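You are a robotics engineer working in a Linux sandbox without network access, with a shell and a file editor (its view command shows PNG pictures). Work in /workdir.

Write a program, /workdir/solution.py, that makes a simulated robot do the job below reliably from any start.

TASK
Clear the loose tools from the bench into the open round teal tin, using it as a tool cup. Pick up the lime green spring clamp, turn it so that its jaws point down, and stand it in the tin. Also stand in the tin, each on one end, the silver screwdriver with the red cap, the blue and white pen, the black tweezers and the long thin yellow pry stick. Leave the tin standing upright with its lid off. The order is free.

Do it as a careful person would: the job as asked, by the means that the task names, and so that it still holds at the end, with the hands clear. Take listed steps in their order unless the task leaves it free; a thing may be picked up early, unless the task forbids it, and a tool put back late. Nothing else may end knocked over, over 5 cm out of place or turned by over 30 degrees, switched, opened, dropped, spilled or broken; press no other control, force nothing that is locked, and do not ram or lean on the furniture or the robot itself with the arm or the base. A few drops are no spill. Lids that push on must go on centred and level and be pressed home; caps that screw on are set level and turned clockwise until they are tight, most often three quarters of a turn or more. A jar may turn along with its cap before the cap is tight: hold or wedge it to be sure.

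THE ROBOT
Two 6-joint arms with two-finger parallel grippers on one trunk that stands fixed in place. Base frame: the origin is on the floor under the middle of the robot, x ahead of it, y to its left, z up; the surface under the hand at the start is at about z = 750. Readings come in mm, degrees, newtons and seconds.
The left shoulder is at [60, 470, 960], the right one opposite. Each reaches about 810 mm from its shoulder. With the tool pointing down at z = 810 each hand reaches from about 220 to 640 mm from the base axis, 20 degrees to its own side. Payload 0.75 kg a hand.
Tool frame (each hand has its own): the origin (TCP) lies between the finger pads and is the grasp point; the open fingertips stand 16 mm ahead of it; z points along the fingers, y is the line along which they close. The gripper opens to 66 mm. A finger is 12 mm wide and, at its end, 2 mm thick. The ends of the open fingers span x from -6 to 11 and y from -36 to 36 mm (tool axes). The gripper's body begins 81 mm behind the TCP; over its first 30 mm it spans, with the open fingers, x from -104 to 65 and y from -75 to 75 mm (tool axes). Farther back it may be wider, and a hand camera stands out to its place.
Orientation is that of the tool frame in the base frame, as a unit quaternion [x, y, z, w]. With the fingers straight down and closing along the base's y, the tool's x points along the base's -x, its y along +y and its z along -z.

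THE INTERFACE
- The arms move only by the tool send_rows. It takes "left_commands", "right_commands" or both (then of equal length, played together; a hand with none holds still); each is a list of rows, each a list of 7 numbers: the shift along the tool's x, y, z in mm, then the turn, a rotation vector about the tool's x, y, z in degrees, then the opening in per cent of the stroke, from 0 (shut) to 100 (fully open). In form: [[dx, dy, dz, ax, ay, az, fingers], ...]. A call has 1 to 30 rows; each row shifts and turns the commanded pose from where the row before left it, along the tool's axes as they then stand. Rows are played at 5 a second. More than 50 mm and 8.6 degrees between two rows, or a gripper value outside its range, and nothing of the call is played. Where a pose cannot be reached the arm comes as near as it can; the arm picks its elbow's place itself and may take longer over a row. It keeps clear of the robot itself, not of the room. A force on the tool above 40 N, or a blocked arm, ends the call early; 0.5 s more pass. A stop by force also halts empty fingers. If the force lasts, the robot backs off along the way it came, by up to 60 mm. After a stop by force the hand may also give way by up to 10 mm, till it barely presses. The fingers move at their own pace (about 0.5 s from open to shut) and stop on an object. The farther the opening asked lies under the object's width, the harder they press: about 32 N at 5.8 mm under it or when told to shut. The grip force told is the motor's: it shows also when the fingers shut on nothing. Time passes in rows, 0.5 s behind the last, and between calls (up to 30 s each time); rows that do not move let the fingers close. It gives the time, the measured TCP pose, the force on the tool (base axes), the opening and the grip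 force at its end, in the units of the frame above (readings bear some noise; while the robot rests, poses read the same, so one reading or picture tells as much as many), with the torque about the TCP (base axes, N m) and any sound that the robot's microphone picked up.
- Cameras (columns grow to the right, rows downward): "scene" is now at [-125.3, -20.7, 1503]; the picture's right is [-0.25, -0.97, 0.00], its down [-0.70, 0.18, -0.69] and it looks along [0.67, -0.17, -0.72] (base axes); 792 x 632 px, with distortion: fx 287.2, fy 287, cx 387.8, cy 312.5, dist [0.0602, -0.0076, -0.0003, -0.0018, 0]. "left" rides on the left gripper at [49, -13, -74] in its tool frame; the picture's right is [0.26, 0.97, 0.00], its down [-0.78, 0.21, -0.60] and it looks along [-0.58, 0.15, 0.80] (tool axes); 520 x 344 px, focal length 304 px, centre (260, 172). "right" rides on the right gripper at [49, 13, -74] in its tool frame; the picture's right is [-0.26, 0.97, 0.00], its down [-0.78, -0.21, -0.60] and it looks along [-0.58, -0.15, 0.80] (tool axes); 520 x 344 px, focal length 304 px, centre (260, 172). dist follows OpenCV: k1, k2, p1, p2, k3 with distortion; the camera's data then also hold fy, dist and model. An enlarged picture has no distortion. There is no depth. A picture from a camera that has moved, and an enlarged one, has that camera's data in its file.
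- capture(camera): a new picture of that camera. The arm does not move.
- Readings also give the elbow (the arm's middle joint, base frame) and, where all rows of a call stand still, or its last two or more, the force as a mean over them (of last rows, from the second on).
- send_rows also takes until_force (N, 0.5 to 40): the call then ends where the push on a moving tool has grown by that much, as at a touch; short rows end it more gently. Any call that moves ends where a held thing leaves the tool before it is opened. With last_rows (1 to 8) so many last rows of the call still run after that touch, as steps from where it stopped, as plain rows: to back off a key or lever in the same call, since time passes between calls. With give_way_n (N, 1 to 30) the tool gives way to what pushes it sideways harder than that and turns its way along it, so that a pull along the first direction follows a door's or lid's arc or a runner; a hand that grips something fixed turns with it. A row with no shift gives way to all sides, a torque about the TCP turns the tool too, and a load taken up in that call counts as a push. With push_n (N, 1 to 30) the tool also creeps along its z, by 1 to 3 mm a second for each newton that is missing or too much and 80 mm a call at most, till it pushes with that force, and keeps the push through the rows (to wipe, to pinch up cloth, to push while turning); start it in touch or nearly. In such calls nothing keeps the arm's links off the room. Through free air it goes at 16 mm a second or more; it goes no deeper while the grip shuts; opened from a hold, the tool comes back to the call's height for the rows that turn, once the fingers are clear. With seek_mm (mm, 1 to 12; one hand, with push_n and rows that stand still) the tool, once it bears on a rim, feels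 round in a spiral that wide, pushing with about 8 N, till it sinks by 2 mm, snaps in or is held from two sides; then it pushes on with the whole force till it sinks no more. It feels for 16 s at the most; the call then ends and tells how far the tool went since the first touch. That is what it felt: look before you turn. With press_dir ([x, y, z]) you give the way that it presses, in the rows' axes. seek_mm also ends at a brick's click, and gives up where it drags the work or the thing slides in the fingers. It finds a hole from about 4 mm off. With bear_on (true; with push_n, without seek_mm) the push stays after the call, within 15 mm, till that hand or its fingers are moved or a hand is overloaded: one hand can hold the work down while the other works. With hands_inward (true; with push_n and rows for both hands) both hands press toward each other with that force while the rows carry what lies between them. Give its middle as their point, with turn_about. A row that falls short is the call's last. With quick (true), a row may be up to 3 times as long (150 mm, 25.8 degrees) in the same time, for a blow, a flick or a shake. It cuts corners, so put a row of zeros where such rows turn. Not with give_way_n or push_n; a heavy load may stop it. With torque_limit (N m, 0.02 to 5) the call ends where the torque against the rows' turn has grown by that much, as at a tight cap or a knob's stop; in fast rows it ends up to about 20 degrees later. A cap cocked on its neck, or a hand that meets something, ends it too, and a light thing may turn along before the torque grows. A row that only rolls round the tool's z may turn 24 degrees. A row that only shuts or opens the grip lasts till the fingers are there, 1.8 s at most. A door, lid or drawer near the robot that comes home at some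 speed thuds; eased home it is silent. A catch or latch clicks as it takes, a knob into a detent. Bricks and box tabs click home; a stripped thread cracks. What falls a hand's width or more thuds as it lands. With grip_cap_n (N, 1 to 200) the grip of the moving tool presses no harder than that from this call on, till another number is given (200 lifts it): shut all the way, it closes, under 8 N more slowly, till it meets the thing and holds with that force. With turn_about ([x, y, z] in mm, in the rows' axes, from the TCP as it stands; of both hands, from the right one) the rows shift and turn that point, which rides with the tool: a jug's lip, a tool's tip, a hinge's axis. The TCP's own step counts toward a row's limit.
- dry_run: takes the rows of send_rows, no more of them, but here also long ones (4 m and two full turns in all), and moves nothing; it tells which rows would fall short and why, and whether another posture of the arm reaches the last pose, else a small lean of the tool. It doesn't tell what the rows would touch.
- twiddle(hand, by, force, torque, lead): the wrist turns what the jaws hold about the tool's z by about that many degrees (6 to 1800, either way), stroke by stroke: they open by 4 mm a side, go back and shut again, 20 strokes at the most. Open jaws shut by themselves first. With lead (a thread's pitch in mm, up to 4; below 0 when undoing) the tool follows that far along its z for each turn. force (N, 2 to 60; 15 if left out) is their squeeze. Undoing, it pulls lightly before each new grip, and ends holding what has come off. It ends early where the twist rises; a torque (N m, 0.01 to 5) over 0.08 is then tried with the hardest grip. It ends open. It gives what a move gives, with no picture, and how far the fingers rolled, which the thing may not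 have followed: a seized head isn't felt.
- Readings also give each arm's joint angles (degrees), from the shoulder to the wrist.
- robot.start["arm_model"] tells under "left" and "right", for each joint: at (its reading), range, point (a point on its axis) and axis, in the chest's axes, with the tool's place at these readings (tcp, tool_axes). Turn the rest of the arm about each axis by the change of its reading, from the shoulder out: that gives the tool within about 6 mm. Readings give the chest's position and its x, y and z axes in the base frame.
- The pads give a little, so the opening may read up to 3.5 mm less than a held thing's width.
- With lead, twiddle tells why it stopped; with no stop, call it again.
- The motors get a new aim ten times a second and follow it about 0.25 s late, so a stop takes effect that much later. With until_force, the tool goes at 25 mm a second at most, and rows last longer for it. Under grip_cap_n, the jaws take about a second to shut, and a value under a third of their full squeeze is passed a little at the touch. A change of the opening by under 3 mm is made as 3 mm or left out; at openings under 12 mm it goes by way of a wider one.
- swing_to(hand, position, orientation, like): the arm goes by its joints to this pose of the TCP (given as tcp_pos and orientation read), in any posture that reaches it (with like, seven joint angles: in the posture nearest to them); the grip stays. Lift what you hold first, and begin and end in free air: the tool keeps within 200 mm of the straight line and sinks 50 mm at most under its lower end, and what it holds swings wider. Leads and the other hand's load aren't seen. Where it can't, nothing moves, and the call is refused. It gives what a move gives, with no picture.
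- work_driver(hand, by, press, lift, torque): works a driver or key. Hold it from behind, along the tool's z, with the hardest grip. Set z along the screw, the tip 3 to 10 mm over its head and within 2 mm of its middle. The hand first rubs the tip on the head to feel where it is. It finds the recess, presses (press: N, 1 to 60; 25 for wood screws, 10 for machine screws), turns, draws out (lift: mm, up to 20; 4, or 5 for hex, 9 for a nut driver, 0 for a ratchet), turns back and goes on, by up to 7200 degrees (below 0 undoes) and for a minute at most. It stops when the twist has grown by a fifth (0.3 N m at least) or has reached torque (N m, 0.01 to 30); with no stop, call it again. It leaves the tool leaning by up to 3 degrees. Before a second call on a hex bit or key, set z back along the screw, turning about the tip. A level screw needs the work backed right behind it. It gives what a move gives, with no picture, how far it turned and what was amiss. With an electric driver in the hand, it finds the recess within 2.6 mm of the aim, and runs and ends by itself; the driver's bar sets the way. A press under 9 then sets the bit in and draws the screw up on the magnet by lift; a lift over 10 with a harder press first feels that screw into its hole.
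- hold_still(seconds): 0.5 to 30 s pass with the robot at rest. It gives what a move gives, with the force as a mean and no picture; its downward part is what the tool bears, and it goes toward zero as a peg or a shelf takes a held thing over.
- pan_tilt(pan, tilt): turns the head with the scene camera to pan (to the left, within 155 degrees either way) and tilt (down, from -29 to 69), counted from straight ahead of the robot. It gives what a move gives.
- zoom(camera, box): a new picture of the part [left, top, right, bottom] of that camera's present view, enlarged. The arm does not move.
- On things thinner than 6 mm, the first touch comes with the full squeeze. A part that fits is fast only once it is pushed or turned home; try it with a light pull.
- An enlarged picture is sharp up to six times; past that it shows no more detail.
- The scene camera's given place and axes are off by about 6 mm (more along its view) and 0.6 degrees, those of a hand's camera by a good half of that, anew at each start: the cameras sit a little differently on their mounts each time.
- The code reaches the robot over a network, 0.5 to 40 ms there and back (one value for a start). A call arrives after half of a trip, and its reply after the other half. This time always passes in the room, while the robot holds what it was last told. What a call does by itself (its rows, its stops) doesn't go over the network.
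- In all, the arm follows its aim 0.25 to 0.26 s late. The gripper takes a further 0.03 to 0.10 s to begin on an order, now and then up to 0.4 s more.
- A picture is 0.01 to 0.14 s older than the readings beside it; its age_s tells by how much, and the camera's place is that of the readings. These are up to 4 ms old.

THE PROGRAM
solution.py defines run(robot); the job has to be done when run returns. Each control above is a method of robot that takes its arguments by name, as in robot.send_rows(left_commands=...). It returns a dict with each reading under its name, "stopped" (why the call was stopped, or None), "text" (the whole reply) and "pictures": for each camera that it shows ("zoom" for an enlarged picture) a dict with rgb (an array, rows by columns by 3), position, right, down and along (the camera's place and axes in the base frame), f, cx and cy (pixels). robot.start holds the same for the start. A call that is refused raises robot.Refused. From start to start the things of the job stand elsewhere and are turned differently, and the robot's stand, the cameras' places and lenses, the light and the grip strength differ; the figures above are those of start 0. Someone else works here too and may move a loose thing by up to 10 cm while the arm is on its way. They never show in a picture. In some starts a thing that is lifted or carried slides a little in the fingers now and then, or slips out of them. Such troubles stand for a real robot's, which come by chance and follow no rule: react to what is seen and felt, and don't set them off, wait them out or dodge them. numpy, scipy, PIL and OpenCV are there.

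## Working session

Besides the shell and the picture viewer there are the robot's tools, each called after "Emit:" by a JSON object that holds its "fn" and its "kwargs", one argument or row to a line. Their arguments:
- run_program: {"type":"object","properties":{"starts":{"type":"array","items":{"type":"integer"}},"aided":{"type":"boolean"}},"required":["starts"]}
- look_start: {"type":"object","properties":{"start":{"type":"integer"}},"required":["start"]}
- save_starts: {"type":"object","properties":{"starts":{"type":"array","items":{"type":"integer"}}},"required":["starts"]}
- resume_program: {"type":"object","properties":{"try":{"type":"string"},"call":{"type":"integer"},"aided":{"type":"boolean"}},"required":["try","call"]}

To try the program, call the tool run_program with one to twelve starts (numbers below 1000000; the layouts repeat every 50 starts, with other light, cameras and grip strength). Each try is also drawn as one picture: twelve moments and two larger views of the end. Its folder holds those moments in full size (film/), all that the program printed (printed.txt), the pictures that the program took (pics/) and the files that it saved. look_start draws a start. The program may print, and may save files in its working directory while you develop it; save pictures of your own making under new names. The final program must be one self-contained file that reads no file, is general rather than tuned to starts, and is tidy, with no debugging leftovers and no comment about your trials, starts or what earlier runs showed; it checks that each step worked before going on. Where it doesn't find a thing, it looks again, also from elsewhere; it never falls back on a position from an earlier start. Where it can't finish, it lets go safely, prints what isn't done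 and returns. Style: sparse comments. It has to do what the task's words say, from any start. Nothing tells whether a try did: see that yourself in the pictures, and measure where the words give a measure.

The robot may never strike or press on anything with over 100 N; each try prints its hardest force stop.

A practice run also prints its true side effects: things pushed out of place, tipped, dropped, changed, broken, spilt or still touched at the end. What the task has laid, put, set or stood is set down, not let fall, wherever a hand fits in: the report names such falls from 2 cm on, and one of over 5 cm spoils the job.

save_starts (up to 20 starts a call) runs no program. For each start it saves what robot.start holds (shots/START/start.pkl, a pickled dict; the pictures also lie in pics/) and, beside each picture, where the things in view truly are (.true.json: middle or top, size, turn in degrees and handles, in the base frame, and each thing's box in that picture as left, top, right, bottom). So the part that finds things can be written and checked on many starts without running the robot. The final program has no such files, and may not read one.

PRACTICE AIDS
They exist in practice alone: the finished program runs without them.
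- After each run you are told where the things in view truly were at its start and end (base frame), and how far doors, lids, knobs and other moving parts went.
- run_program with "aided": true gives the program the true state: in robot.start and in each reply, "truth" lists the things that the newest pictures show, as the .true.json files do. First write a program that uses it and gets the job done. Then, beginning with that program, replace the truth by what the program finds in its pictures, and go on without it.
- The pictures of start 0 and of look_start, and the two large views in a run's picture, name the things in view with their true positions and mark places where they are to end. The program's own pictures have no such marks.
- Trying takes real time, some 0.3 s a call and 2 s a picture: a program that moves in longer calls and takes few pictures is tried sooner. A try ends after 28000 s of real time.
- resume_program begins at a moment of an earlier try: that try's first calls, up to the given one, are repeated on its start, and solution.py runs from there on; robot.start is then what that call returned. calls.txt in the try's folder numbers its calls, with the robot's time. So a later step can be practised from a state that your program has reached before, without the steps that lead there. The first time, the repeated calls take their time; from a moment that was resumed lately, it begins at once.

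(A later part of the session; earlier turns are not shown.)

```bash
cd /workdir && ls && wc -l src/*.py && cat build.sh && cat src/kin.py src/arm.py
```

```text
__pycache__
build.sh
chk.py
ds.py
ev.py
fe.py
lay.py
lg.sh
mont.py
ortho.py
pics
plat.py
runs
shots
show.py
solution.py
src
start0
sv.py
t1.py
t10.py
t2.py
t3.py
t4.py
t5.py
t6.py
t7.py
t8.py
t9.py
tc.py
tplan.py
tplan2.py
tv.py
v
    96 src/arm.py
   106 src/cam.py
    88 src/cam_old.py
    98 src/dbg.py
    21 src/exp.py
   342 src/job.py
   127 src/kin.py
   390 src/plan.py
   366 src/plan_old.py
   171 src/proto.py
   333 src/see.py
    41 src/t1.py
    51 src/t2.py
  2230 total
#!/bin/sh
cd /workdir; cat src/kin.py src/plan.py src/arm.py src/cam.py src/see.py src/job.py > solution.py
[ "$1" = final ] || cat src/dbg.py >> solution.py
python -m pyflakes solution.py 2>/dev/null; python -m py_compile solution.py
import itertools

import cv2
import numpy as np
from scipy import ndimage
from scipy.spatial.transform import Rotation

# Lengths are in mm and angles in degrees, in the base frame unless noted.
BENCH = 750.0
UP = np.array([0.0, 0.0, 1.0])
TIN_RADIUS, TIN_BORE, TIN_FLOOR, TIN_RIM = 30.0, 28.0, BENCH + 3, BENCH + 62
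LID_RADIUS, LID_TOP = 32.5, BENCH + 11

SIDE = {"left": -1.0, "right": 1.0}
SHOULDER = {"left": np.array([60.0, 470.0, 960.0]), "right": np.array([60.0, -470.0, 960.0])}
UPPER_ARM, FOREARM, HAND, CRANK = 305.94, 300.0, 200.0, 11.31
JOINT_LOW = np.array([-60.0, -60.0, 24.0, -165.0, 14.0, -170.0])
JOINT_HIGH = np.array([110.0, 66.0, 160.0, 165.0, 120.0, 170.0])
FINGERTIP = np.array([2.5, 0.0, 16.0])
PARK = np.array([-4.0, -28.0, 128.0, 0.0, 70.0, 0.0])
RANDOM = np.random.default_rng(0)


# ---------------------------------------------------------------- geometry

def unit(v):
    v = np.asarray(v, float)
    return v / np.linalg.norm(v, axis=-1, keepdims=True)


def heading(deg):
    a = np.radians(deg)
    return np.stack([np.cos(a), np.sin(a), np.zeros_like(a)], -1)


def bearing(v):
    return np.degrees(np.arctan2(v[..., 1], v[..., 0]))


def wrap(deg):
    return (deg + 180) % 360 - 180


def turn(axis, deg):
    """Rotation matrices about a coordinate axis; deg may be an array."""
    a = np.radians(np.asarray(deg, float))
    i = "xyz".index(axis)
    j, k = (i + 1) % 3, (i + 2) % 3
    R = np.zeros(a.shape + (3, 3))
    R[..., i, i] = 1
    R[..., j, j] = R[..., k, k] = np.cos(a)
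    R[..., k, j] = np.sin(a)
    R[..., j, k] = -np.sin(a)
    return R


def spin(rotvec_deg):
    return Rotation.from_rotvec(np.radians(rotvec_deg)).as_matrix()


def spin_of(R):
    return np.degrees(Rotation.from_matrix(R).as_rotvec())


def aligning(a, b):
    """The shortest rotation that takes direction a to direction b."""
    a, b = unit(a), unit(b)
    axis = np.cross(a, b)
    sine = np.linalg.norm(axis)
    return spin(axis / max(sine, 1e-9) * np.degrees(np.arctan2(sine, a @ b)))


def arm_frames(hand, q):
    """Elbow, wrist, TCP and tool orientation at the joint angles q."""
    q, s = np.asarray(q, float), SIDE[hand]
    yaw = turn("z", s * q[..., 0])
    fore = yaw @ turn("y", q[..., 1] + q[..., 2])
    R = fore @ turn("z", s * q[..., 3]) @ turn("y", q[..., 4]) @ turn("z", s * q[..., 5])
    elbow = SHOULDER[hand] + UPPER_ARM * (yaw @ turn("y", q[..., 1] + CRANK))[..., 2]
    wrist = elbow + FOREARM * fore[..., 2]
    return elbow, wrist, wrist + HAND * R[..., 2], R


def fk(hand, q):
    return arm_frames(hand, q)[2:]


def ik(hand, p, R):
    """Elbow-up joint angles; a pose out of reach gives a stretched arm, which in_range rejects."""
    s = SIDE[hand]
    w = p - HAND * R[..., 2] - SHOULDER[hand]
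    far = np.linalg.norm(w, axis=-1)
    d = np.clip(far, 50, UPPER_ARM + FOREARM - 1e-3)
    az = bearing(w)
    lift = np.degrees(np.arccos(w[..., 2] / far) - np.arccos((UPPER_ARM**2 + d * d - FOREARM**2) / (2 * UPPER_ARM * d)))
    bend = np.degrees(np.arccos((d * d - UPPER_ARM**2 - FOREARM**2) / (2 * UPPER_ARM * FOREARM)))
    M = np.swapaxes(turn("z", az) @ turn("y", lift + bend), -1, -2) @ R
    roll = np.degrees(np.arctan2(M[..., 1, 2], M[..., 0, 2]))
    pitch = np.degrees(np.arccos(np.clip(M[..., 2, 2], -1, 1)))
    twist = np.degrees(np.arctan2(M[..., 2, 1], -M[..., 2, 0]))
    return np.stack([s * az, lift - CRANK, bend + CRANK, s * roll, pitch, s * twist], -1)


def in_range(q, margin=0.0):
    return np.all((q >= JOINT_LOW + margin) & (q <= JOINT_HIGH - margin), axis=-1)


def hand_boxes(opening):
    """Boxes round the fingers and round the gripper's body: rows of x from, x to, half width, z from, z to."""
    h = opening / 2
    fingers = [(-5, 9, h + 4, 10, 16), (-9, 11, h + 8, 2, 10), (-14, 13, h + 14, -12, 2),
               (-18, 16, h + 21, -25, -12), (-22, 20, h + 27, -40, -25), (-30, 31, h + 32, -81, -40)]
    body = [(-28, 28, 75, -111, -81), (30, 68, 10, -110, -88), (-108, -30, 22, -138, -96), (-32, 32, 36, -235, -111)]
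    return np.array(fingers, float), np.array(body, float)


def box_points(boxes):
    return np.array([(x, y, z) for x0, x1, half, z0, z1 in boxes for x in (x0, x1) for z in (z0, z1)
                     for y in np.linspace(-half, half, 2 + int(half / 22))])


def box_gap(boxes, points):
    """Distance of points, given in the tool frame, from the nearest box."""
    x, y, z = (points[..., i, None] for i in range(3))
    x0, x1, half, z0, z1 = boxes.T
    outside = np.stack([np.maximum(x0 - x, x - x1), np.abs(y) - half, np.maximum(z0 - z, z - z1)])
    return (np.linalg.norm(np.maximum(outside, 0), axis=0) + np.minimum(outside.max(0), 0)).min(-1)


# ---------------------------------------------------------------- arms

class Arm:
    """Moves one arm, leading each joint by as much as friction makes it lag."""

    def __init__(self, robot, hand):
        self.robot, self.hand = robot, hand
        self.read(robot.start)
        self.command = (self.p, self.R)
        self.sense = np.zeros(6)
        self.opening = 66.0

    def read(self, reply):
        self.p = np.array(reply[self.hand + "_tcp_pos"], float)
        self.R = Rotation.from_quat(reply[self.hand + "_orientation"]).as_matrix()
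        self.q = ik(self.hand, self.p, self.R)
        self.force = np.array(reply[self.hand + "_force"], float)
        self.width = reply[self.hand + "_grip_width"]

    def lead(self, q, sense):
        reach = np.linalg.norm((arm_frames(self.hand, q)[1] - SHOULDER[self.hand])[:2])
        return sense * np.array([0.15, 0.72 if sense[1] > 0 else 0.1 + 0.0034 * reach, 0.35, 0.2, 0.3, 0.2])

    def send(self, poses, opening=None):
        """Plays commanded poses; returns whether they all ran."""
        if opening is not None:
            self.opening = opening
        rows, ends = [], []
        p0, R0 = self.command
        for p, R in poses:
            twist = spin_of(R0.T @ R)
            n = int(max(np.linalg.norm(p - p0) / 48, np.linalg.norm(twist) / 8.4)) + 1
            for i in range(n):
                shift = (R0 @ spin(twist * i / n)).T @ (p - p0) / n
                rows.append([*map(float, shift), *map(float, twist / n), float(np.clip(self.opening / 0.66, 0, 100))])
                ends.append((p0 + (p - p0) * (i + 1) / n, R0 @ spin(twist * (i + 1) / n)))
            p0, R0 = p, R
        for i in range(0, len(rows), 30):
            reply = self.robot.send_rows(**{self.hand + "_commands": rows[i:i + 30]})
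            self.read(reply)
            self.command = ends[min(i + 30, len(rows)) - 1]
            if reply["stopped"]:
                self.command, self.sense = (self.p, self.R), np.zeros(6)
                return False
        return True

    def follow(self, path, opening=None, fresh=False):
        trim = np.clip(ik(self.hand, *self.command) - self.q - self.lead(self.q, self.sense), -0.6, 0.6) * (not fresh)
        poses, turning_point = [], self.q
        for q in path:
            moved = np.abs(q - turning_point) > 0.07
            self.sense = np.where(moved, np.sign(q - turning_point), self.sense)
            turning_point = np.where(moved, q, turning_point)
            poses.append(fk(self.hand, q + self.lead(q, self.sense) + trim * np.exp(-np.abs(q - self.q) / 12)))
        return self.send(poses, opening)

    def line(self, p, R=None, step=20.0, opening=None, fresh=False):
        R = self.R if R is None else R
        twist = spin_of(R @ self.R.T)
        n = int(max(np.linalg.norm(p - self.p) / step, np.linalg.norm(twist) / (0.25 * step))) + 1
        parts = np.linspace(0, 1, n + 1)[1:, None]
        path = ik(self.hand, self.p + parts * (p - self.p), spin(parts * twist) @ self.R)
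        return self.follow(path, opening, fresh)

    def settle(self, p, R, within=1.5, tries=3):
        for _ in range(tries):
            if np.linalg.norm(p - self.p) > within:
                self.line(p, R, step=10)

    def grip(self, opening, rows):
        return self.send([self.command] * rows, opening)

    def feel(self, way, distance, step=2.0):
        """Goes on downward in short steps until something holds the hand back; returns whether it did."""
        start, lags, forces = self.p, [], []
        steered = np.zeros(3)
        while (self.p - start) @ way < distance and len(lags) < 8 + distance / step:
            lags.append(self.p[2] - self.command[0][2])
            forces.append(self.force[2])
            astray = (self.p - start) - way * (self.p - start)[2] / way[2]
            steer = np.clip(steered - 0.3 * astray, -4, 4) - steered
            steered += steer
            if not self.send([(self.command[0] + step * way + steer, self.command[1])]):
                return True
            behind = self.p[2] - self.command[0][2] - np.median(lags[-5:])
            harder = self.force[2] - np.median(forces[-5:])
            if len(lags) > 1 and behind > 1.2 and behind + harder > 5:
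                return True
        return False

    def ease(self, share=0.6):
        """Takes the weight off the fingertips without lifting them."""
        self.sense = np.sign(ik(self.hand, self.p + UP, self.R) - self.q)
        self.send([fk(self.hand, self.q + share * self.lead(self.q, self.sense))] * 2)
```

```bash
cd /workdir && cat src/job.py
```

```text
# ---------------------------------------------------------------- the job

class Setback(Exception):
    """A step did not work out; the job goes on from a fresh look at the bench."""


class Job:
    def __init__(self, robot):
        self.robot, self.bench = robot, Bench()
        self.arms = {hand: Arm(robot, hand) for hand in SIDE}
        self.scene = None
        self.misaim = {hand: np.zeros(3) for hand in SIDE}
        self.misses = dict.fromkeys(TOOLS, 0)
        self.unseen = set()
        self.taken = None

    def other(self, arm):
        return self.arms["left" if arm.hand == "right" else "right"]

    def travel(self, arm, q, grasp=None):
        """Takes the arm to a posture, with the tool of that grasp or else with open fingers."""
        other = self.other(arm)
        for _ in range(3):
            width, load = (arm.width, grasp.load()) if grasp else (66, None)
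            path = route(self.bench, arm.hand, arm.q, q, width, load, arm_balls(other.hand, other.q))
            arrived = arm.follow(path, None if grasp else 66)
            if grasp:
                self.check_hold(arm)
            if arrived:
                return
            arm.line(arm.p + 40 * UP, fresh=True)
        raise Setback("the arm is hindered")

    def park(self, arm):
        if np.abs(arm.q - PARK).max() > 5:
            self.travel(arm, PARK)

    def check_hold(self, arm):
        if arm.width < 1.0:
            self.taken = None
            raise Setback("it is not in the fingers")

    def photo(self, arm):
        view = View(self.robot.capture(camera=arm.hand)["pictures"][arm.hand])
        view.hide_fingers(arm)
        return view

    def look_ahead(self):
        self.scene = View(self.robot.capture(camera="scene")["pictures"]["scene"])

    def zoom(self, centre, half):
        uv = self.scene.project(box_corners(np.asarray(centre, float), np.asarray(half, float)))
        low, high = uv.min(0), uv.max(0)
        size = np.clip(max((high - low) / self.scene.size), 1 / 7, 1) * self.scene.size
        corner = np.clip((low + high - size) / 2, 0, self.scene.size - size)
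        reply = self.robot.zoom(camera="scene", box=[int(v) for v in (*corner, *(corner + size))])
        return View(reply["pictures"]["zoom"])

    def further_views(self):
        """Pictures of the outskirts of the work area, then from the hands, which see behind things."""
        for x, y in ((620, -420), (680, 60), (620, 520), (380, -480), (380, 560)):
            yield self.zoom((x, y, BENCH), (190, 250, 0))
        if self.bench.room is None:
            return
        for hand, y in (("right", -300), ("right", -100), ("left", 100), ("left", 350)):
            arm = self.arms[hand]
            outward = unit([480, y, 0] - SHOULDER[hand] * [1, 1, 0])
            R = turn("z", bearing(outward) + 180) @ turn("x", 180) @ turn("y", 8)
            self.travel(arm, ik(hand, np.array([480, y, BENCH + 220]) - 60 * outward, R))
            view = self.photo(arm)
            self.park(arm)
            yield view

    def move_tin(self, place):
        for tool in self.bench.standing.values():
            tool.foot = tool.foot + place - self.bench.tin
        self.bench.tin = place

    def find_tin(self, views):
        place, value = max((tin_near([view], spots_of(view, "teal", TIN_RIM, 4000)) for view in views), key=lambda f: f[1])
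        found = value > 0.36 or value > 0.24 and self.bench.tin is not None and np.linalg.norm(place - self.bench.tin) < 8
        if found:
            self.move_tin(place)
        return found

    def find_tools(self, views):
        """Seeks the tools that are not known to be in the tin; looks further while one is missing or in doubt."""
        bench = self.bench
        free = ndimage.maximum_filter(bench.room, 13) > 20
        best = {name: 0.6 if name in bench.standing else 0.3 for name in TOOLS if name not in bench.standing or name in self.unseen}
        for count, view in enumerate(itertools.chain(views, self.further_views()), 1):
            hide_tin(bench, view)
            for name in best:
                tool, value = lying_anywhere(view, name, lambda p: chart_value(free, p))
                if value > best[name]:
                    best[name], bench.lying[name] = value, tool
                    bench.standing.pop(name, None)
            if count >= len(views):
                best = {name: value for name, value in best.items() if value < 0.55}
                if not best:
                    break

    def survey(self):
        bench = self.bench
        self.look_ahead()
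        views = [self.zoom((480, y, BENCH), (205, 260, 0)) for y in (-170, 280)]
        if not (self.find_tin(views) or any(self.find_tin([view]) for view in self.further_views())):
            return False
        for view in views:
            hide_tin(bench, view)
        lid, value = max(map(find_lid, views), key=lambda f: f[1])
        bench.lid, bench.lying = lid if value > 0.6 else None, {}
        draw_charts(bench, self.scene)
        self.find_tools(views)
        draw_charts(bench, self.scene)
        return True

    def pick(self, grasp, tool):
        """Lifts the tool; returns how far from its surveyed place the hand found it."""
        arm = self.arms[grasp.hand]
        p, R = grasp.pose(tool)
        self.travel(arm, ik(arm.hand, p + 50 * UP, R))
        seen, value = lying_near([self.photo(arm)], tool, 16, 6)
        if value < 0.18 or np.linalg.norm(grasp.pose(seen)[0] - p) > 45 or seen.axis @ tool.axis < 0.95:
            raise Setback("it is not where it was")
        for _ in range(3):
            p, R = grasp.pose(seen)
            arm.line(p + 22 * UP, R, step=10, opening=grasp.opening)
            arm.line(p + 14 * UP, R, step=5)
            seen, value = lying_near([self.photo(arm)], seen, 5, 2.5)
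            astray = np.linalg.norm((grasp.pose(seen)[0] - arm.p)[:2])
            if value < 0.15 or astray < 3:
                break
        if value < 0.15 or astray > 7:
            raise Setback("the hand is not over it")
        arm.feel(-UP, 26)
        arm.ease()
        # Closing in two stages centres the tool, and lets the fingertips settle on the bench beside it.
        arm.grip(max(14, grasp.opening - 0.5 * abs(grasp.skew) - 14), 2)
        arm.line(arm.p - 4 * UP, fresh=True)
        arm.ease()
        arm.grip(0, 4)
        self.taken = (grasp, arm.p, arm.R)
        arm.line(arm.p + 50 * UP, step=10, fresh=True)
        self.check_hold(arm)
        return seen.middle - tool.middle

    def lay(self, grasp, p, R):
        arm = self.arms[grasp.hand]
        self.travel(arm, ik(arm.hand, p + 45 * UP, R), grasp)
        arm.line(p + 12 * UP, R, step=10)
        arm.feel(-UP, 26)
        arm.ease()
        arm.grip(max(grasp.opening, arm.width + 16), 3)
        self.taken = None
        arm.line(arm.p + 50 * UP, step=12, fresh=True)

    def relay(self, grasp, tool, spot):
        shift = self.pick(grasp, tool)
        p, R = grasp_pose(spot, grasp.end, grasp.reach, grasp.tilt, 0, 0, 10)
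        self.lay(grasp, p + 0.6 * shift, R)

    def tin_zoom(self, tin):
        return self.zoom(tin + [10, 0, 135], (45, 60, 135))

    def watch(self, arm):
        """Looks at the tin and its contents with the head and with the free hand; returns both views."""
        bench = self.bench
        spot = bench.tin
        scene = self.tin_zoom(spot)
        if not self.find_tin([scene]):
            if not self.find_tin([self.zoom(spot + [0, 0, 30], (150, 150, 30))]):
                raise Setback("the tin is not in sight")
        if np.linalg.norm(bench.tin - spot) > 20:
            return None
        target = bench.tin + [0, 0, 92]
        for _ in range(3):
            q = watch_posture(bench, arm.hand, target + self.misaim[arm.hand])
            if q is None:
                break
            if np.abs(q - arm.q).max() > 3:
                self.travel(arm, q)
            side = self.photo(arm)
            position, axes = side.position, side.axes
            if align_on_tin(side, bench.tin) < 0.35:
                self.misaim[arm.hand] = RANDOM.normal(size=3) * 20
                continue
            misaim = position + axes @ side.axes.T @ (target - side.position) - target
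            change, self.misaim[arm.hand] = misaim - self.misaim[arm.hand], misaim
            if np.linalg.norm(np.cross(change, unit(target - position))) < 25:
                self.check_contents([scene, side])
                return [scene, side], spot
        raise Setback("the free hand does not see the tin")

    def check_contents(self, views):
        for name, tool in self.bench.standing.items():
            seen, value = standing_near(views, tool, self.bench.tin, 8)
            self.unseen.discard(name)
            if value > (0.6 if name == "clamp" else 0.07):
                self.bench.standing[name] = seen
            else:
                self.unseen.add(name)

    def waiting_pose(self, grasp):
        """The held tool upright beside the tin, higher than all that is in it."""
        azimuth = AZIMUTHS[azimuth_costs(self.bench, grasp).argmin()]
        R = grasp.upright(azimuth, np.array([10.0, 0, 0]))
        foot = self.bench.tin * [1, 1, 0] - 75 * heading(SIDE[grasp.hand] * azimuth) + (self.bench.top() + 26) * UP
        return ik(grasp.hand, foot - R @ grasp.foot, R)

    def measure_hold(self, grasp, earlier, spot, off, askew):
        """Corrects the grasp's idea of where the tool hangs, from both cameras."""
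        arm = self.arms[grasp.hand]
        self.check_hold(arm)
        views = [view.since(old, spot) for view, old in zip([self.tin_zoom(spot), self.photo(self.other(arm))], earlier)]
        tin, value = tin_near(views, self.bench.tin[None])
        if value < 0.25 or np.linalg.norm(tin - self.bench.tin) > 5:
            return False
        for wider in (1, 2.5):
            tool, value = held_near(views, grasp.hanging(arm.p, arm.R), grasp.reach, self.bench.tin, wider * off, wider * askew)
            if value > 0.12:
                grasp.foot, grasp.toward = arm.R.T @ (tool.foot - arm.p), -arm.R.T @ tool.rise
                return True
        return False

    def lower_in(self, grasp, earlier, spot, blocked):
        """One try at the floor of the tin; returns where the foot stopped, or None if it never set out."""
        arm, bench = self.arms[grasp.hand], self.bench
        high = bench.top() + 26

        def hold_at(z, step):
            p = floor + way * (z - TIN_FLOOR) / way[2] - R @ grasp.foot
            arm.line(p, R, step)
            return p

        floor, R, way = way_in(bench, grasp, blocked)
        hold_at(high, 20)
        if not self.measure_hold(grasp, earlier, spot, 12, 5):
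            return None
        floor, R, way = way_in(bench, grasp, blocked)
        arm.settle(hold_at(high, 12), R)
        hold_at(TIN_RIM + 24, 10)
        if self.measure_hold(grasp, earlier, spot, 3, 2):
            arm.settle(hold_at(TIN_RIM + 22, 8), R)
            hold_at(TIN_RIM + 8, 5)
            arm.feel(-way, (TIN_RIM + 16 - TIN_FLOOR) / way[2], 3.0)
            self.check_hold(arm)
            foot = arm.p + arm.R @ grasp.foot
            if foot[2] < TIN_FLOOR + min(10 + 3 * len(blocked), 16):
                return foot
            blocked.append(foot)
        arm.line(arm.p + way * (high - (arm.p + arm.R @ grasp.foot)[2]) / way[2], step=10, fresh=True)
        return None

    def stand(self, grasp, tool):
        arm, bench = self.arms[grasp.hand], self.bench
        self.pick(grasp, tool)
        blocked = []
        for _ in range(7):
            self.travel(arm, self.waiting_pose(grasp), grasp)
            watched = self.watch(self.other(arm))
            if watched and self.lower_in(grasp, *watched, blocked) is not None:
                break
        else:
            raise Setback("no way into the tin was found")
        bench.standing[tool.name] = grasp.hanging(arm.p, arm.R)
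        del bench.lying[tool.name]
        arm.ease(0.2)
        arm.grip(40 if tool.name == "clamp" else arm.width + 18, 4)
        self.taken = None
        arm.line(arm.p - 30 * arm.R[:, 2] + 25 * UP, step=8, fresh=True)
        arm.line(arm.p - 45 * arm.R[:, 2] + 30 * UP)
        self.watch(self.other(arm))

    def next_step(self, name):
        """Stands the tool in the tin, or else moves it, or one that a fuller tin would hem in, to a better place."""
        bench, tool, misses = self.bench, self.bench.lying[name], self.misses[name]
        for later in bench.lying.values():
            if name != "clamp" and later is not tool and not self.misses[later.name] and hemmed_in(bench, later):
                cost, grasp, spot = best_relay(bench, later, True)
                if grasp:
                    return later.name, lambda: self.relay(grasp, later, spot)
        for spare in (8, 1):
            final = best_final(bench, tool, misses=misses, spare=spare)
            cost, grasp, spot = (np.inf, None, None) if final and final.cost < 3.5 else best_relay(bench, tool, misses=misses, spare=spare)
            if final and final.cost < cost + 2:
                return name, lambda: self.stand(final, tool)
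            if grasp:
                return name, lambda: self.relay(grasp, tool, spot)
        return name, None

    def clear_hands(self):
        """Lays a tool still in hand back where it was taken, and parks both arms."""
        if self.taken:
            self.park(self.other(self.arms[self.taken[0].hand]))
            try:
                self.lay(*self.taken)
            except Setback:
                pass
        for arm in sorted(self.arms.values(), key=lambda a: -SIDE[a.hand] * a.p[1]):
            if arm.p[2] < BENCH + 40:
                arm.line(arm.p + 40 * UP, step=10, fresh=True)
            self.park(arm)

    def run(self):
        for arm in self.arms.values():
            arm.follow(joint_path(arm.hand, [arm.q, PARK]), 66)
        self.robot.pan_tilt(pan=5, tilt=50)
        for _ in range(30):
            if not self.survey():
                print("The tin is not to be seen standing on the bench.")
                break
            to_do = [name for name in TOOLS if name in self.bench.lying and self.misses[name] < 6]
            if not to_do:
                break
            name, step = self.next_step(min(to_do, key=lambda n: self.misses[n] // 3))
            try:
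                if step is None:
                    raise Setback("no hand can get at it")
                step()
            except Setback as setback:
                self.misses[name] += 1
                print(f"{name}: {setback}")
            self.clear_hands()

    def report(self):
        for name in TOOLS:
            if name not in self.bench.standing:
                print(f"Not done: the {name} is not in the tin.")
            elif name in self.unseen:
                print(f"The {name} was stood in the tin, but could not be seen there afterwards.")


def run(robot):
    job = Job(robot)
    try:
        job.run()
    except (Setback, robot.Refused) as trouble:
        print(f"Stopped: {trouble}")
    job.report()
```

```bash
cd /workdir && cat src/plan.py
```

```text
# ---------------------------------------------------------------- planning

# The head of a tool is its jaws or its point. "grips" gives, for head down (1) and tail down (-1), how far
# above the lower end it is held. They go in by length and are held high, so that the hand stays above the rest.
TOOLS = {
    "clamp": dict(length=77, half_width=17, height=10, opening=52, grips={1: 66}, tilts=(17, 33)),
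    "tweezers": dict(length=112, half_width=5, height=8, opening=30, grips={1: 92, -1: 86}, tilts=(12, 33)),
    "stick": dict(length=124, half_width=3, height=5, opening=26, grips={1: 107, -1: 104}, tilts=(12, 33)),
    "screwdriver": dict(length=128, half_width=5, height=9, opening=30, grips={1: 107}, tilts=(12, 33)),
    "pen": dict(length=136, half_width=5, height=10, opening=32, grips={1: 116, -1: 114}, tilts=(12, 33)),
}
CLAMP_ARM = ((0, 31, 77), (2.5, 4.5, 15))
AZIMUTHS = (45, 52, 60, 68, 76, 84)
CHART_CORNER, CHART_CELL, CHART_SIZE = np.array([190.0, -600.0, BENCH]), 6.0, (112, 216, 36)
EQUIPMENT_HEIGHT = 126


class Lying:
    """A tool flat on the bench: its middle and the direction from its tail to its head."""

    def __init__(self, name, middle, axis):
        self.name, self.spec = name, TOOLS[name]
        self.middle = np.array([middle[0], middle[1], BENCH + self.spec["height"] / 2])
        self.axis = unit([axis[0], axis[1], 0.0])

    def gap(self, points):
        """Distance of points from the tool's outline, seen from above."""
        d = (points - self.middle)[..., :2]
        along = np.clip(d @ self.axis[:2], -self.spec["length"] / 2, self.spec["length"] / 2)
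        return np.linalg.norm(d - along[..., None] * self.axis[:2], axis=-1) - self.spec["half_width"]

    def points(self):
        return self.middle + np.linspace(-0.5, 0.5, 9)[:, None] * self.spec["length"] * self.axis


class Upright:
    """A tool on its end: its foot, the direction up along it and, for the clamp, the direction across it."""

    def __init__(self, name, end, foot, rise, across=None):
        self.name, self.spec, self.end = name, TOOLS[name], end
        self.foot, self.rise, self.across = foot, unit(rise), across

    def points(self):
        along = np.arange(2, self.spec["length"] + 1, 4.0)[:, None]
        line = self.foot + along * self.rise
        if self.name != "clamp":
            return line
        spread = np.interp(along, *CLAMP_ARM) * self.across
        return np.concatenate([line - spread, line[:12], line + spread])


def pillar_gap(points, centre, radius, top):
    side = np.linalg.norm(points[..., :2] - centre[:2], axis=-1) - radius
    above = points[..., 2] - top
    return np.where((side > 0) & (above > 0), np.hypot(side, above), np.maximum(side, above))


def chart_value(chart, points):
    cells = np.clip(np.rint((points - CHART_CORNER) / CHART_CELL).astype(int), 0, np.array(CHART_SIZE) - 1)
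    return chart[tuple(np.moveaxis(cells, -1, 0)[:chart.ndim])]


class Bench:
    """What is known of the work area. Room is a chart of the distance from the edge of the free top,
    and headroom one of the distance from the equipment."""

    def __init__(self):
        self.tin = self.lid = self.room = self.headroom = None
        self.lying, self.standing = {}, {}

    def contents(self, above=-np.inf):
        """Points along the tools in the tin, and the tools' half thickness there."""
        rows = [np.append(p, min(t.spec["half_width"], 5)) for t in self.standing.values() for p in t.points() if p[2] > above]
        rows = np.array(rows).reshape(-1, 4)
        return rows[:, :3], rows[:, 3]

    def top(self):
        return self.contents()[0][:, 2].max(initial=TIN_RIM)

    def gap(self, points, crowded=False):
        """Distance of points from the robot's stand, the equipment and the tin.
        Crowded adds the room that the tools will take up when the tin is full."""
        x, z = points[..., 0], points[..., 2]
        gap = np.minimum(np.maximum(x - 200, z - 850), chart_value(self.headroom, points))
        gap = np.minimum(gap, pillar_gap(points, self.tin, TIN_RADIUS + 2, TIN_RIM))
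        if crowded:
            fan = np.interp(z, (TIN_RIM, TIN_RIM + 45), (TIN_RADIUS, 56))
            gap = np.minimum(gap, pillar_gap(points, self.tin, fan, TIN_FLOOR + 125))
        return gap

    def flat_gap(self, points, but):
        """Distance, seen from above, from the lid and from the lying tools but one."""
        gaps = [t.gap(points) for name, t in self.lying.items() if name != but]
        if self.lid is not None:
            gaps.append(np.linalg.norm(points[..., :2] - self.lid[:2], axis=-1) - LID_RADIUS)
        return np.min(gaps, axis=0) if gaps else np.full(points.shape[:-1], np.inf)


def placed(points, p, R):
    return p[..., None, :] + points @ np.swapaxes(R, -1, -2)


def contents_gap(bench, p, R, opening):
    points, radius = bench.contents(above=TIN_RIM)
    if not len(points):
        return np.full(p.shape[:-1], np.inf)
    return (box_gap(np.concatenate(hand_boxes(opening)), (points[::2] - p[..., None, :]) @ R) - radius[::2]).min(-1)


def hand_gap(bench, p, R, opening, crowded=False):
    fingers, body = (placed(box_points(boxes), p, R) for boxes in hand_boxes(opening))
    gap = np.minimum(bench.gap(fingers, crowded).min(-1), bench.gap(body, crowded).min(-1))
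    gap = np.minimum(gap, contents_gap(bench, p, R, opening) - 6)
    return np.minimum(gap, body[..., 2].min(-1) - BENCH - 4)


class Grasp:
    """Tilt leans the fingers toward the end that will be the foot, roll leans them sideways,
    and skew is an angle to the tool that the closing fingers take up by turning it.
    Foot and toward are the held tool's foot and its direction toward the foot, in the tool frame."""

    def __init__(self, hand, name, end, reach, tilt, roll=0, skew=0, opening=0, cost=0):
        self.hand, self.name, self.end, self.reach = hand, name, end, reach
        self.tilt, self.roll, self.skew, self.opening, self.cost = tilt, roll, skew, opening, cost
        self.toward, up = turn("y", -tilt) @ [1, 0, 0], turn("y", -tilt) @ [0, 0, -1]
        lift = TOOLS[name]["height"] / 2 - tip_height(tilt, 0, 0)
        self.foot = FINGERTIP + lift * up + reach * self.toward

    def pose(self, tool):
        return grasp_pose(tool, self.end, self.reach, self.tilt, self.roll, self.skew, self.opening)

    def load(self):
        return self.foot - np.linspace(0, 1, 7)[:, None] * TOOLS[self.name]["length"] * self.toward

    def hanging(self, p, R):
        return Upright(self.name, self.end, p + R @ self.foot, -R @ self.toward, R[:, 1])

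    def upright(self, azimuth, lean):
        """Orientation that points the held tool down, its top leaning by the level vector lean."""
        level = aligning(self.toward, [1, 0, 0])
        return spin(np.cross(UP, lean)) @ turn("z", SIDE[self.hand] * azimuth) @ turn("y", 90) @ level


def tip_height(tilt, roll, opening):
    """Height of the middle between the fingertips when the lowest corner touches the bench."""
    return 6 * np.abs(np.sin(np.radians(tilt))) + (opening / 2 + 2) * np.abs(np.sin(np.radians(roll)))


def grasp_pose(tool, end, reach, tilt, roll, skew, opening):
    end, reach = np.asarray(end, float)[..., None], np.asarray(reach, float)[..., None]
    toward = end * tool.axis
    spot = tool.middle + (tool.spec["length"] / 2 - reach) * toward
    spot[..., 2] = BENCH + tip_height(tilt, roll, opening)
    R = turn("z", bearing(toward) + skew) @ turn("x", 180 + np.asarray(roll)) @ turn("y", tilt)
    return spot - R @ FINGERTIP, R


def strain(q):
    """Cost of a posture near the ends of the arm's reach."""
    return np.maximum(0, 45 - q[..., 2]) * 0.15 + np.maximum(0, 32 - q[..., 4]) * 0.25


def best_grasps(bench, tool, hand, final, count, crowded=False, misses=0, spare=8):
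    """Grasps in order of cost: final ones suit the tin, the others only serve to move the tool.
    After misses, awkward grasps cost more and the choice varies."""
    spec = tool.spec
    if final:
        holds, tilts = list(spec["grips"].items()), np.linspace(*spec["tilts"], 4)
        rolls, skews = (-12, -6, 0, 6, 12), (-24, -12, 0, 12, 24)
    else:
        spots = (32,) if tool.name == "clamp" else spec["length"] * np.array([0.3, 0.5, 0.7])
        holds = [(end, s if end > 0 else spec["length"] - s) for end in (1, -1) for s in spots]
        tilts, rolls, skews = (-44, -36, -24, -12, 0, 12, 24, 33), (-18, -12, -6, 0, 6, 12, 18), (-42, -28, -14, 0, 14, 28, 42)
    grid = np.array([(e, r, t, a, s) for e, r in holds for t in tilts for a in rolls for s in skews], float)
    end, reach, tilt, roll, skew = grid.T
    base = spec["opening"] - (12 if tool.name == "clamp" and not final else 0)
    openings = np.minimum(base + 0.5 * np.abs(skew), 64)
    p, R = grasp_pose(tool, end, reach, tilt, roll, skew, openings)
    q, above = ik(hand, p, R), ik(hand, p + 50 * UP, R)
    ok = np.flatnonzero(in_range(q, 3) & in_range(above, 2))
    cost = (1 + misses) * (0.014 * roll**2 + 0.003 * skew**2) + misses * RANDOM.random(len(grid)) + strain(q)
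    cost += 0.03 * np.abs(tilt - tilts[1]) + 0.4 * (end < 0) if final else 0.03 * np.abs(tilt) + 0.02 * np.abs(reach - spec["length"] / 2)
    found = []
    for i in ok[np.argsort(cost[ok])]:
        if len(found) >= count and cost[i] > found[count - 1].cost:
            break
        gap = hand_gap(bench, p[i] + np.outer([0, 25, 50], UP), R[i], openings[i], crowded).min()
        tips = placed(box_points(hand_boxes(openings[i])[0]), p[i], R[i])
        room = bench.flat_gap(tips[tips[:, 2] < BENCH + 14], tool.name).min()
        if gap > spare and room > spare - 5:
            total = cost[i] + 0.2 * max(0, 24 - gap) + 0.3 * max(0, 12 - room)
            found.append(Grasp(hand, tool.name, *grid[i], openings[i], total))
            found.sort(key=lambda g: g.cost)
    return found[:count]


def azimuth_costs(bench, grasp):
    """For each side from which the hand may come at the tin, how hard that is for the arm."""
    spots = bench.tin + np.array([[-15, 0, 3], [12, 0, 3], [0, 0, 70], [-10, 0, 150], [25, 0, 150]])
    costs = []
    for azimuth in AZIMUTHS:
        R = grasp.upright(azimuth, np.array([12.0, 0, 0]))
        q = ik(grasp.hand, spots - R @ grasp.foot, R)
        costs.append(strain(q).max() + 0.04 * abs(azimuth - 64) if in_range(q, 4).all() else np.inf)
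    return np.array(costs)


def way_in(bench, grasp, blocked):
    """A way into the tin for the held tool: its foot's place on the floor, the hand's orientation and the way up.
    The clamp leans flat on the far wall; the others pass clear of it and lean away from the robot."""
    floor = np.append(bench.tin[:2], TIN_FLOOR)
    costs = azimuth_costs(bench, grasp)
    azimuths = [AZIMUTHS[i] for i in np.argsort(costs)[:3] if costs[i] <= costs.min() + 1.5]
    if grasp.name == "clamp":
        away = heading(SIDE[grasp.hand] * azimuths[0])
        return floor + (3 - 2 * len(blocked)) * away, grasp.upright(azimuths[0], 12 * away), UP

    radius = min(TOOLS[grasp.name]["half_width"], 4)
    leans = np.array([size * heading(way) for size in (5, 10, 15, 20) for way in range(-75, 76, 15)])
    steps = np.arange(-20, 21, 2.5)
    feet = np.array([(x, y, 0) for x in steps for y in steps if np.hypot(x, y) < TIN_BORE - radius - 3])
    foot, lean = np.repeat(feet, len(leans), 0), np.tile(leans, (len(feet), 1))
    rise = spin(np.cross(UP, lean)) @ UP
    mouth = (foot + rise * (TIN_RIM - TIN_FLOOR) / rise[:, 2:])[:, :2]
    wall = TIN_BORE - radius - np.maximum(np.linalg.norm(foot, axis=1) - 2, np.linalg.norm(mouth, axis=1))
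    cost = 1.2 * np.maximum(0, 7 - wall) + 5 * np.maximum(0, 4 - wall)
    cost += 0.06 * np.linalg.norm(foot - [-4, 0, 0], axis=1) + 0.012 * np.abs(bearing(lean)) + 0.1 * np.maximum(0, 10 - np.linalg.norm(lean, axis=1))
    points, thickness = bench.contents()
    if len(points):
        apart = np.linalg.norm(np.cross(points - (floor + foot)[:, None], rise[:, None]), axis=-1) - thickness - radius
        cost += np.maximum(0, 7 - (apart + np.maximum(0, TIN_FLOOR + 10 - points[:, 2])).min(1))
    for spot in blocked:
        cost += 0.6 * np.maximum(0, 10 - np.linalg.norm(np.cross(spot - floor - foot, rise), axis=-1))

    best = np.argsort(cost)[:400]
    options = []
    for azimuth in azimuths:
        R = grasp.upright(azimuth, lean[best])
        p = floor + foot[best] - R @ grasp.foot
        gap = np.min([contents_gap(bench, p + lift * rise[best], R, 12) for lift in (3, 15, 30)], 0)
        q = np.array([ik(grasp.hand, p + lift * rise[best], R) for lift in (0, 50, 100, 155)])
        total = cost[best] + 0.4 * np.maximum(0, 8 - gap) + 0.04 * abs(azimuth - 64)
        total += np.where(in_range(q).all(0), strain(q).max(0), 100)
        i = total.argmin()
        options.append((total[i], floor + foot[best[i]], R[i], rise[best[i]]))
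    return min(options, key=lambda option: option[0])[1:]


def best_final(bench, tool, **options):
    grasps = [grasp for hand in SIDE for grasp in best_grasps(bench, tool, hand, True, 3, **options)]
    for grasp in grasps:
        grasp.cost += azimuth_costs(bench, grasp).min()
    return min((g for g in grasps if np.isfinite(g.cost)), key=lambda g: g.cost, default=None)


def hemmed_in(bench, tool):
    """Whether the tool would be hard to get at with the tin full."""
    if np.linalg.norm(tool.middle - bench.tin) > 220:
        return False
    grasps = [g for hand in SIDE for g in best_grasps(bench, tool, hand, False, 1, crowded=True)]
    return min((g.cost for g in grasps), default=np.inf) > 7


def best_relay(bench, tool, crowded=False, **options):
    """The cost, a grasp, and a free place to lay the tool from which it can be taken to the tin."""
    spec = tool.spec
    grid = np.stack(np.meshgrid(np.arange(280, 640, 20.0), np.arange(-320, 420, 25.0), np.arange(0, 360, 15.0)), -1).reshape(-1, 3)
    middles, axes = np.c_[grid[:, :2], np.full(len(grid), tool.middle[2])], heading(grid[:, 2])
    points = middles[:, None] + np.linspace(-0.5, 0.5, 7)[:, None] * spec["length"] * axes[:, None]
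    room = np.minimum(bench.flat_gap(points, tool.name), pillar_gap(points, bench.tin, TIN_RADIUS + 15, TIN_RIM))
    room = np.minimum(room, chart_value(bench.room, points)).min(-1) - spec["half_width"]
    free = room > 14
    spots = Lying(tool.name, tool.middle, tool.axis)
    spots.middle, spots.axis = middles[free], axes[free]
    layout = 0.08 * np.maximum(0, 40 - room[free]) + 0.003 * np.linalg.norm(spots.middle - tool.middle, axis=1)

    def cost_of(grasp, crowded):
        p, R = grasp_pose(spots, grasp.end, grasp.reach, grasp.tilt, 0, 0, spec["opening"])
        q = ik(grasp.hand, p, R)
        cost = np.where(in_range(q, 7) & in_range(ik(grasp.hand, p + 50 * UP, R), 5), strain(q - [0, 0, 8, 0, 0, 0]), np.inf)
        ok = np.isfinite(cost)
        gap = np.minimum(*(hand_gap(bench, p[ok] + lift * UP, R[ok], spec["opening"], crowded) for lift in (0, 45)))
        cost[ok] += np.where(gap > 16, 0.15 * np.maximum(0, 36 - gap), np.inf)
        return cost

    # Where the tin is out of reach from every place, a place nearer to it is a step forward.
    onward = 15 + 0.05 * np.linalg.norm(spots.middle - (bench.tin - [110, 0, 0]), axis=1)
    for hand in SIDE:
        for end, reach in spec["grips"].items():
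            grasp = Grasp(hand, tool.name, end, reach, spec["tilts"][0] + 4)
            at_tin = azimuth_costs(bench, grasp).min()
            if np.isfinite(at_tin):
                onward = np.minimum(onward, at_tin + 0.4 * (end < 0) + cost_of(grasp, crowded))
    best = (np.inf, None, None)
    for grasp in [grasp for hand in SIDE for grasp in best_grasps(bench, tool, hand, False, 6, **options)]:
        total = grasp.cost + layout + onward + cost_of(grasp, False)
        if len(total) and total.min() < best[0]:
            i = total.argmin()
            best = (total[i], grasp, Lying(tool.name, spots.middle[i], spots.axis[i]))
    return best


def arm_balls(hand, q):
    """Centres and radii of balls that cover the forearm and the hand."""
    elbow, wrist, p, R = arm_frames(hand, q)
    forearm = elbow[..., None, :] + np.linspace(0, 1, 7)[:, None] * (wrist - elbow)[..., None, :]
    parts = np.array([[0, 0, 0, 38], [0, 0, -45, 55], [0, 0, -96, 78], [-75, 0, -115, 42], [0, 0, -150, 50]], float)
    return np.concatenate([forearm, placed(parts[:, :3], p, R)], -2), np.concatenate([np.full(7, 45.0), parts[:, 3]])


def path_gap(bench, hand, path, opening, load, other):
    """How clear each posture is; other gives the balls of the other arm."""
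    p, R = fk(hand, path)
    centres, radii = arm_balls(hand, path)
    tips = placed(box_points(hand_boxes(opening)[0][:1]), p, R)
    gap = np.minimum(hand_gap(bench, p, R, opening), bench.gap(centres[:, 2:7]).min(-1) - 35)
    gap = np.minimum(gap, tips[..., 2].min(-1) - BENCH - 8)
    gap = np.minimum(gap, (np.linalg.norm(centres[:, :, None] - other[0], axis=-1) - radii[:, None] - other[1]).min((1, 2)))
    if load is not None:
        held = placed(load, p, R)
        gap = np.minimum(gap, np.minimum(bench.gap(held), held[..., 2] - BENCH - 12).min(-1))
        points, _ = bench.contents(above=TIN_RIM)
        if len(points):
            gap = np.minimum(gap, np.linalg.norm(held[:, :, None] - points, axis=-1).min((1, 2)) - 12)
    return gap


def joint_path(hand, stops):
    """Joint angles through the given stops, in steps that fit a row."""
    path = []
    for a, b in zip(stops, stops[1:]):
        p, R = fk(hand, a + np.linspace(0, 1, 41)[:, None] * (b - a))
        turns = np.linalg.norm(spin_of(np.swapaxes(R[:-1], 1, 2) @ R[1:]), axis=1)
        size = np.maximum(np.linalg.norm(np.diff(p, axis=0), axis=1) / 30, turns / 6.5).max()
        n = int(np.ceil(max(40 * size, np.abs(b - a).max() / 7, 1)))
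        path += list(a + np.linspace(0, 1, n + 1)[1:, None] * (b - a))


def raised(hand, q, rise):
    """The posture q with the hand higher, and drawn in as far as that needs."""
    p, R = fk(hand, q)
    inward = unit((SHOULDER[hand] - p) * [1, 1, 0])
    for back in (0, 20, 50, 90):
        higher = ik(hand, p + rise * UP + back * inward, R)
        if in_range(higher) and np.abs(higher - q).max() < 80:
            return higher
    return q - [0, rise / 9, 0, 0, 0, 0]


def route(bench, hand, start, goal, opening, load, other):
    """The lowest way from start to goal that keeps clear; failing that, the clearest."""
    ends = path_gap(bench, hand, np.array([start, goal]), opening, load, other)
    enough = min(30, ends.min() - 2)
    best = (-np.inf, None)
    rises = (0, 40, 80, 130, 190)
    for first, last in sorted(((a, b) for a in rises for b in rises), key=lambda r: max(r) + 0.3 * min(r)):
        stops = [start] + [raised(hand, q, rise) for q, rise in ((start, first), (goal, last)) if rise] + [goal]
        path = joint_path(hand, stops)
        gap = path_gap(bench, hand, path, opening, load, other)
        # Away from its ends a way must be well clear, however tight the ends are.
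        p = fk(hand, path)[0]
        away = np.minimum(np.linalg.norm(p - p[0], axis=1), np.linalg.norm(p - p[-1], axis=1))
        spare = (gap - np.minimum(30, enough + 0.2 * away)).min()
        if spare >= 0:
            return path
        if spare > best[0]:
            best = (spare, path)
    return best[1]


def watch_posture(bench, hand, target):
    """A posture in which the free hand's camera sees the target from the side, between its open fingers."""
    offset = np.array([49.0, 13 * SIDE[hand], -74.0])
    sight = unit(FINGERTIP + [-6, 0, 0] - offset)
    best = (np.inf, None)
    for azimuth in (35, 45, 55, 65, 75, 85):
        for dip in (22, 30, 38):
            for distance in (260, 290, 330, 380):
                look = turn("z", SIDE[hand] * azimuth) @ turn("y", dip) @ [1, 0, 0]
                R = turn("z", SIDE[hand] * azimuth) @ turn("y", 90 + dip + 30)
                R = aligning(R @ sight, look) @ R
                p = target - distance * look - R @ offset
                q = ik(hand, p, R)
                cost = strain(q) + 0.05 * abs(azimuth - 80) + 0.02 * distance + 0.08 * abs(dip - 38)
                if cost < best[0] and in_range(q, 3) and hand_gap(bench, p, R, 66, True) > 25:
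                    best = (cost, q)
    return best[1]
```

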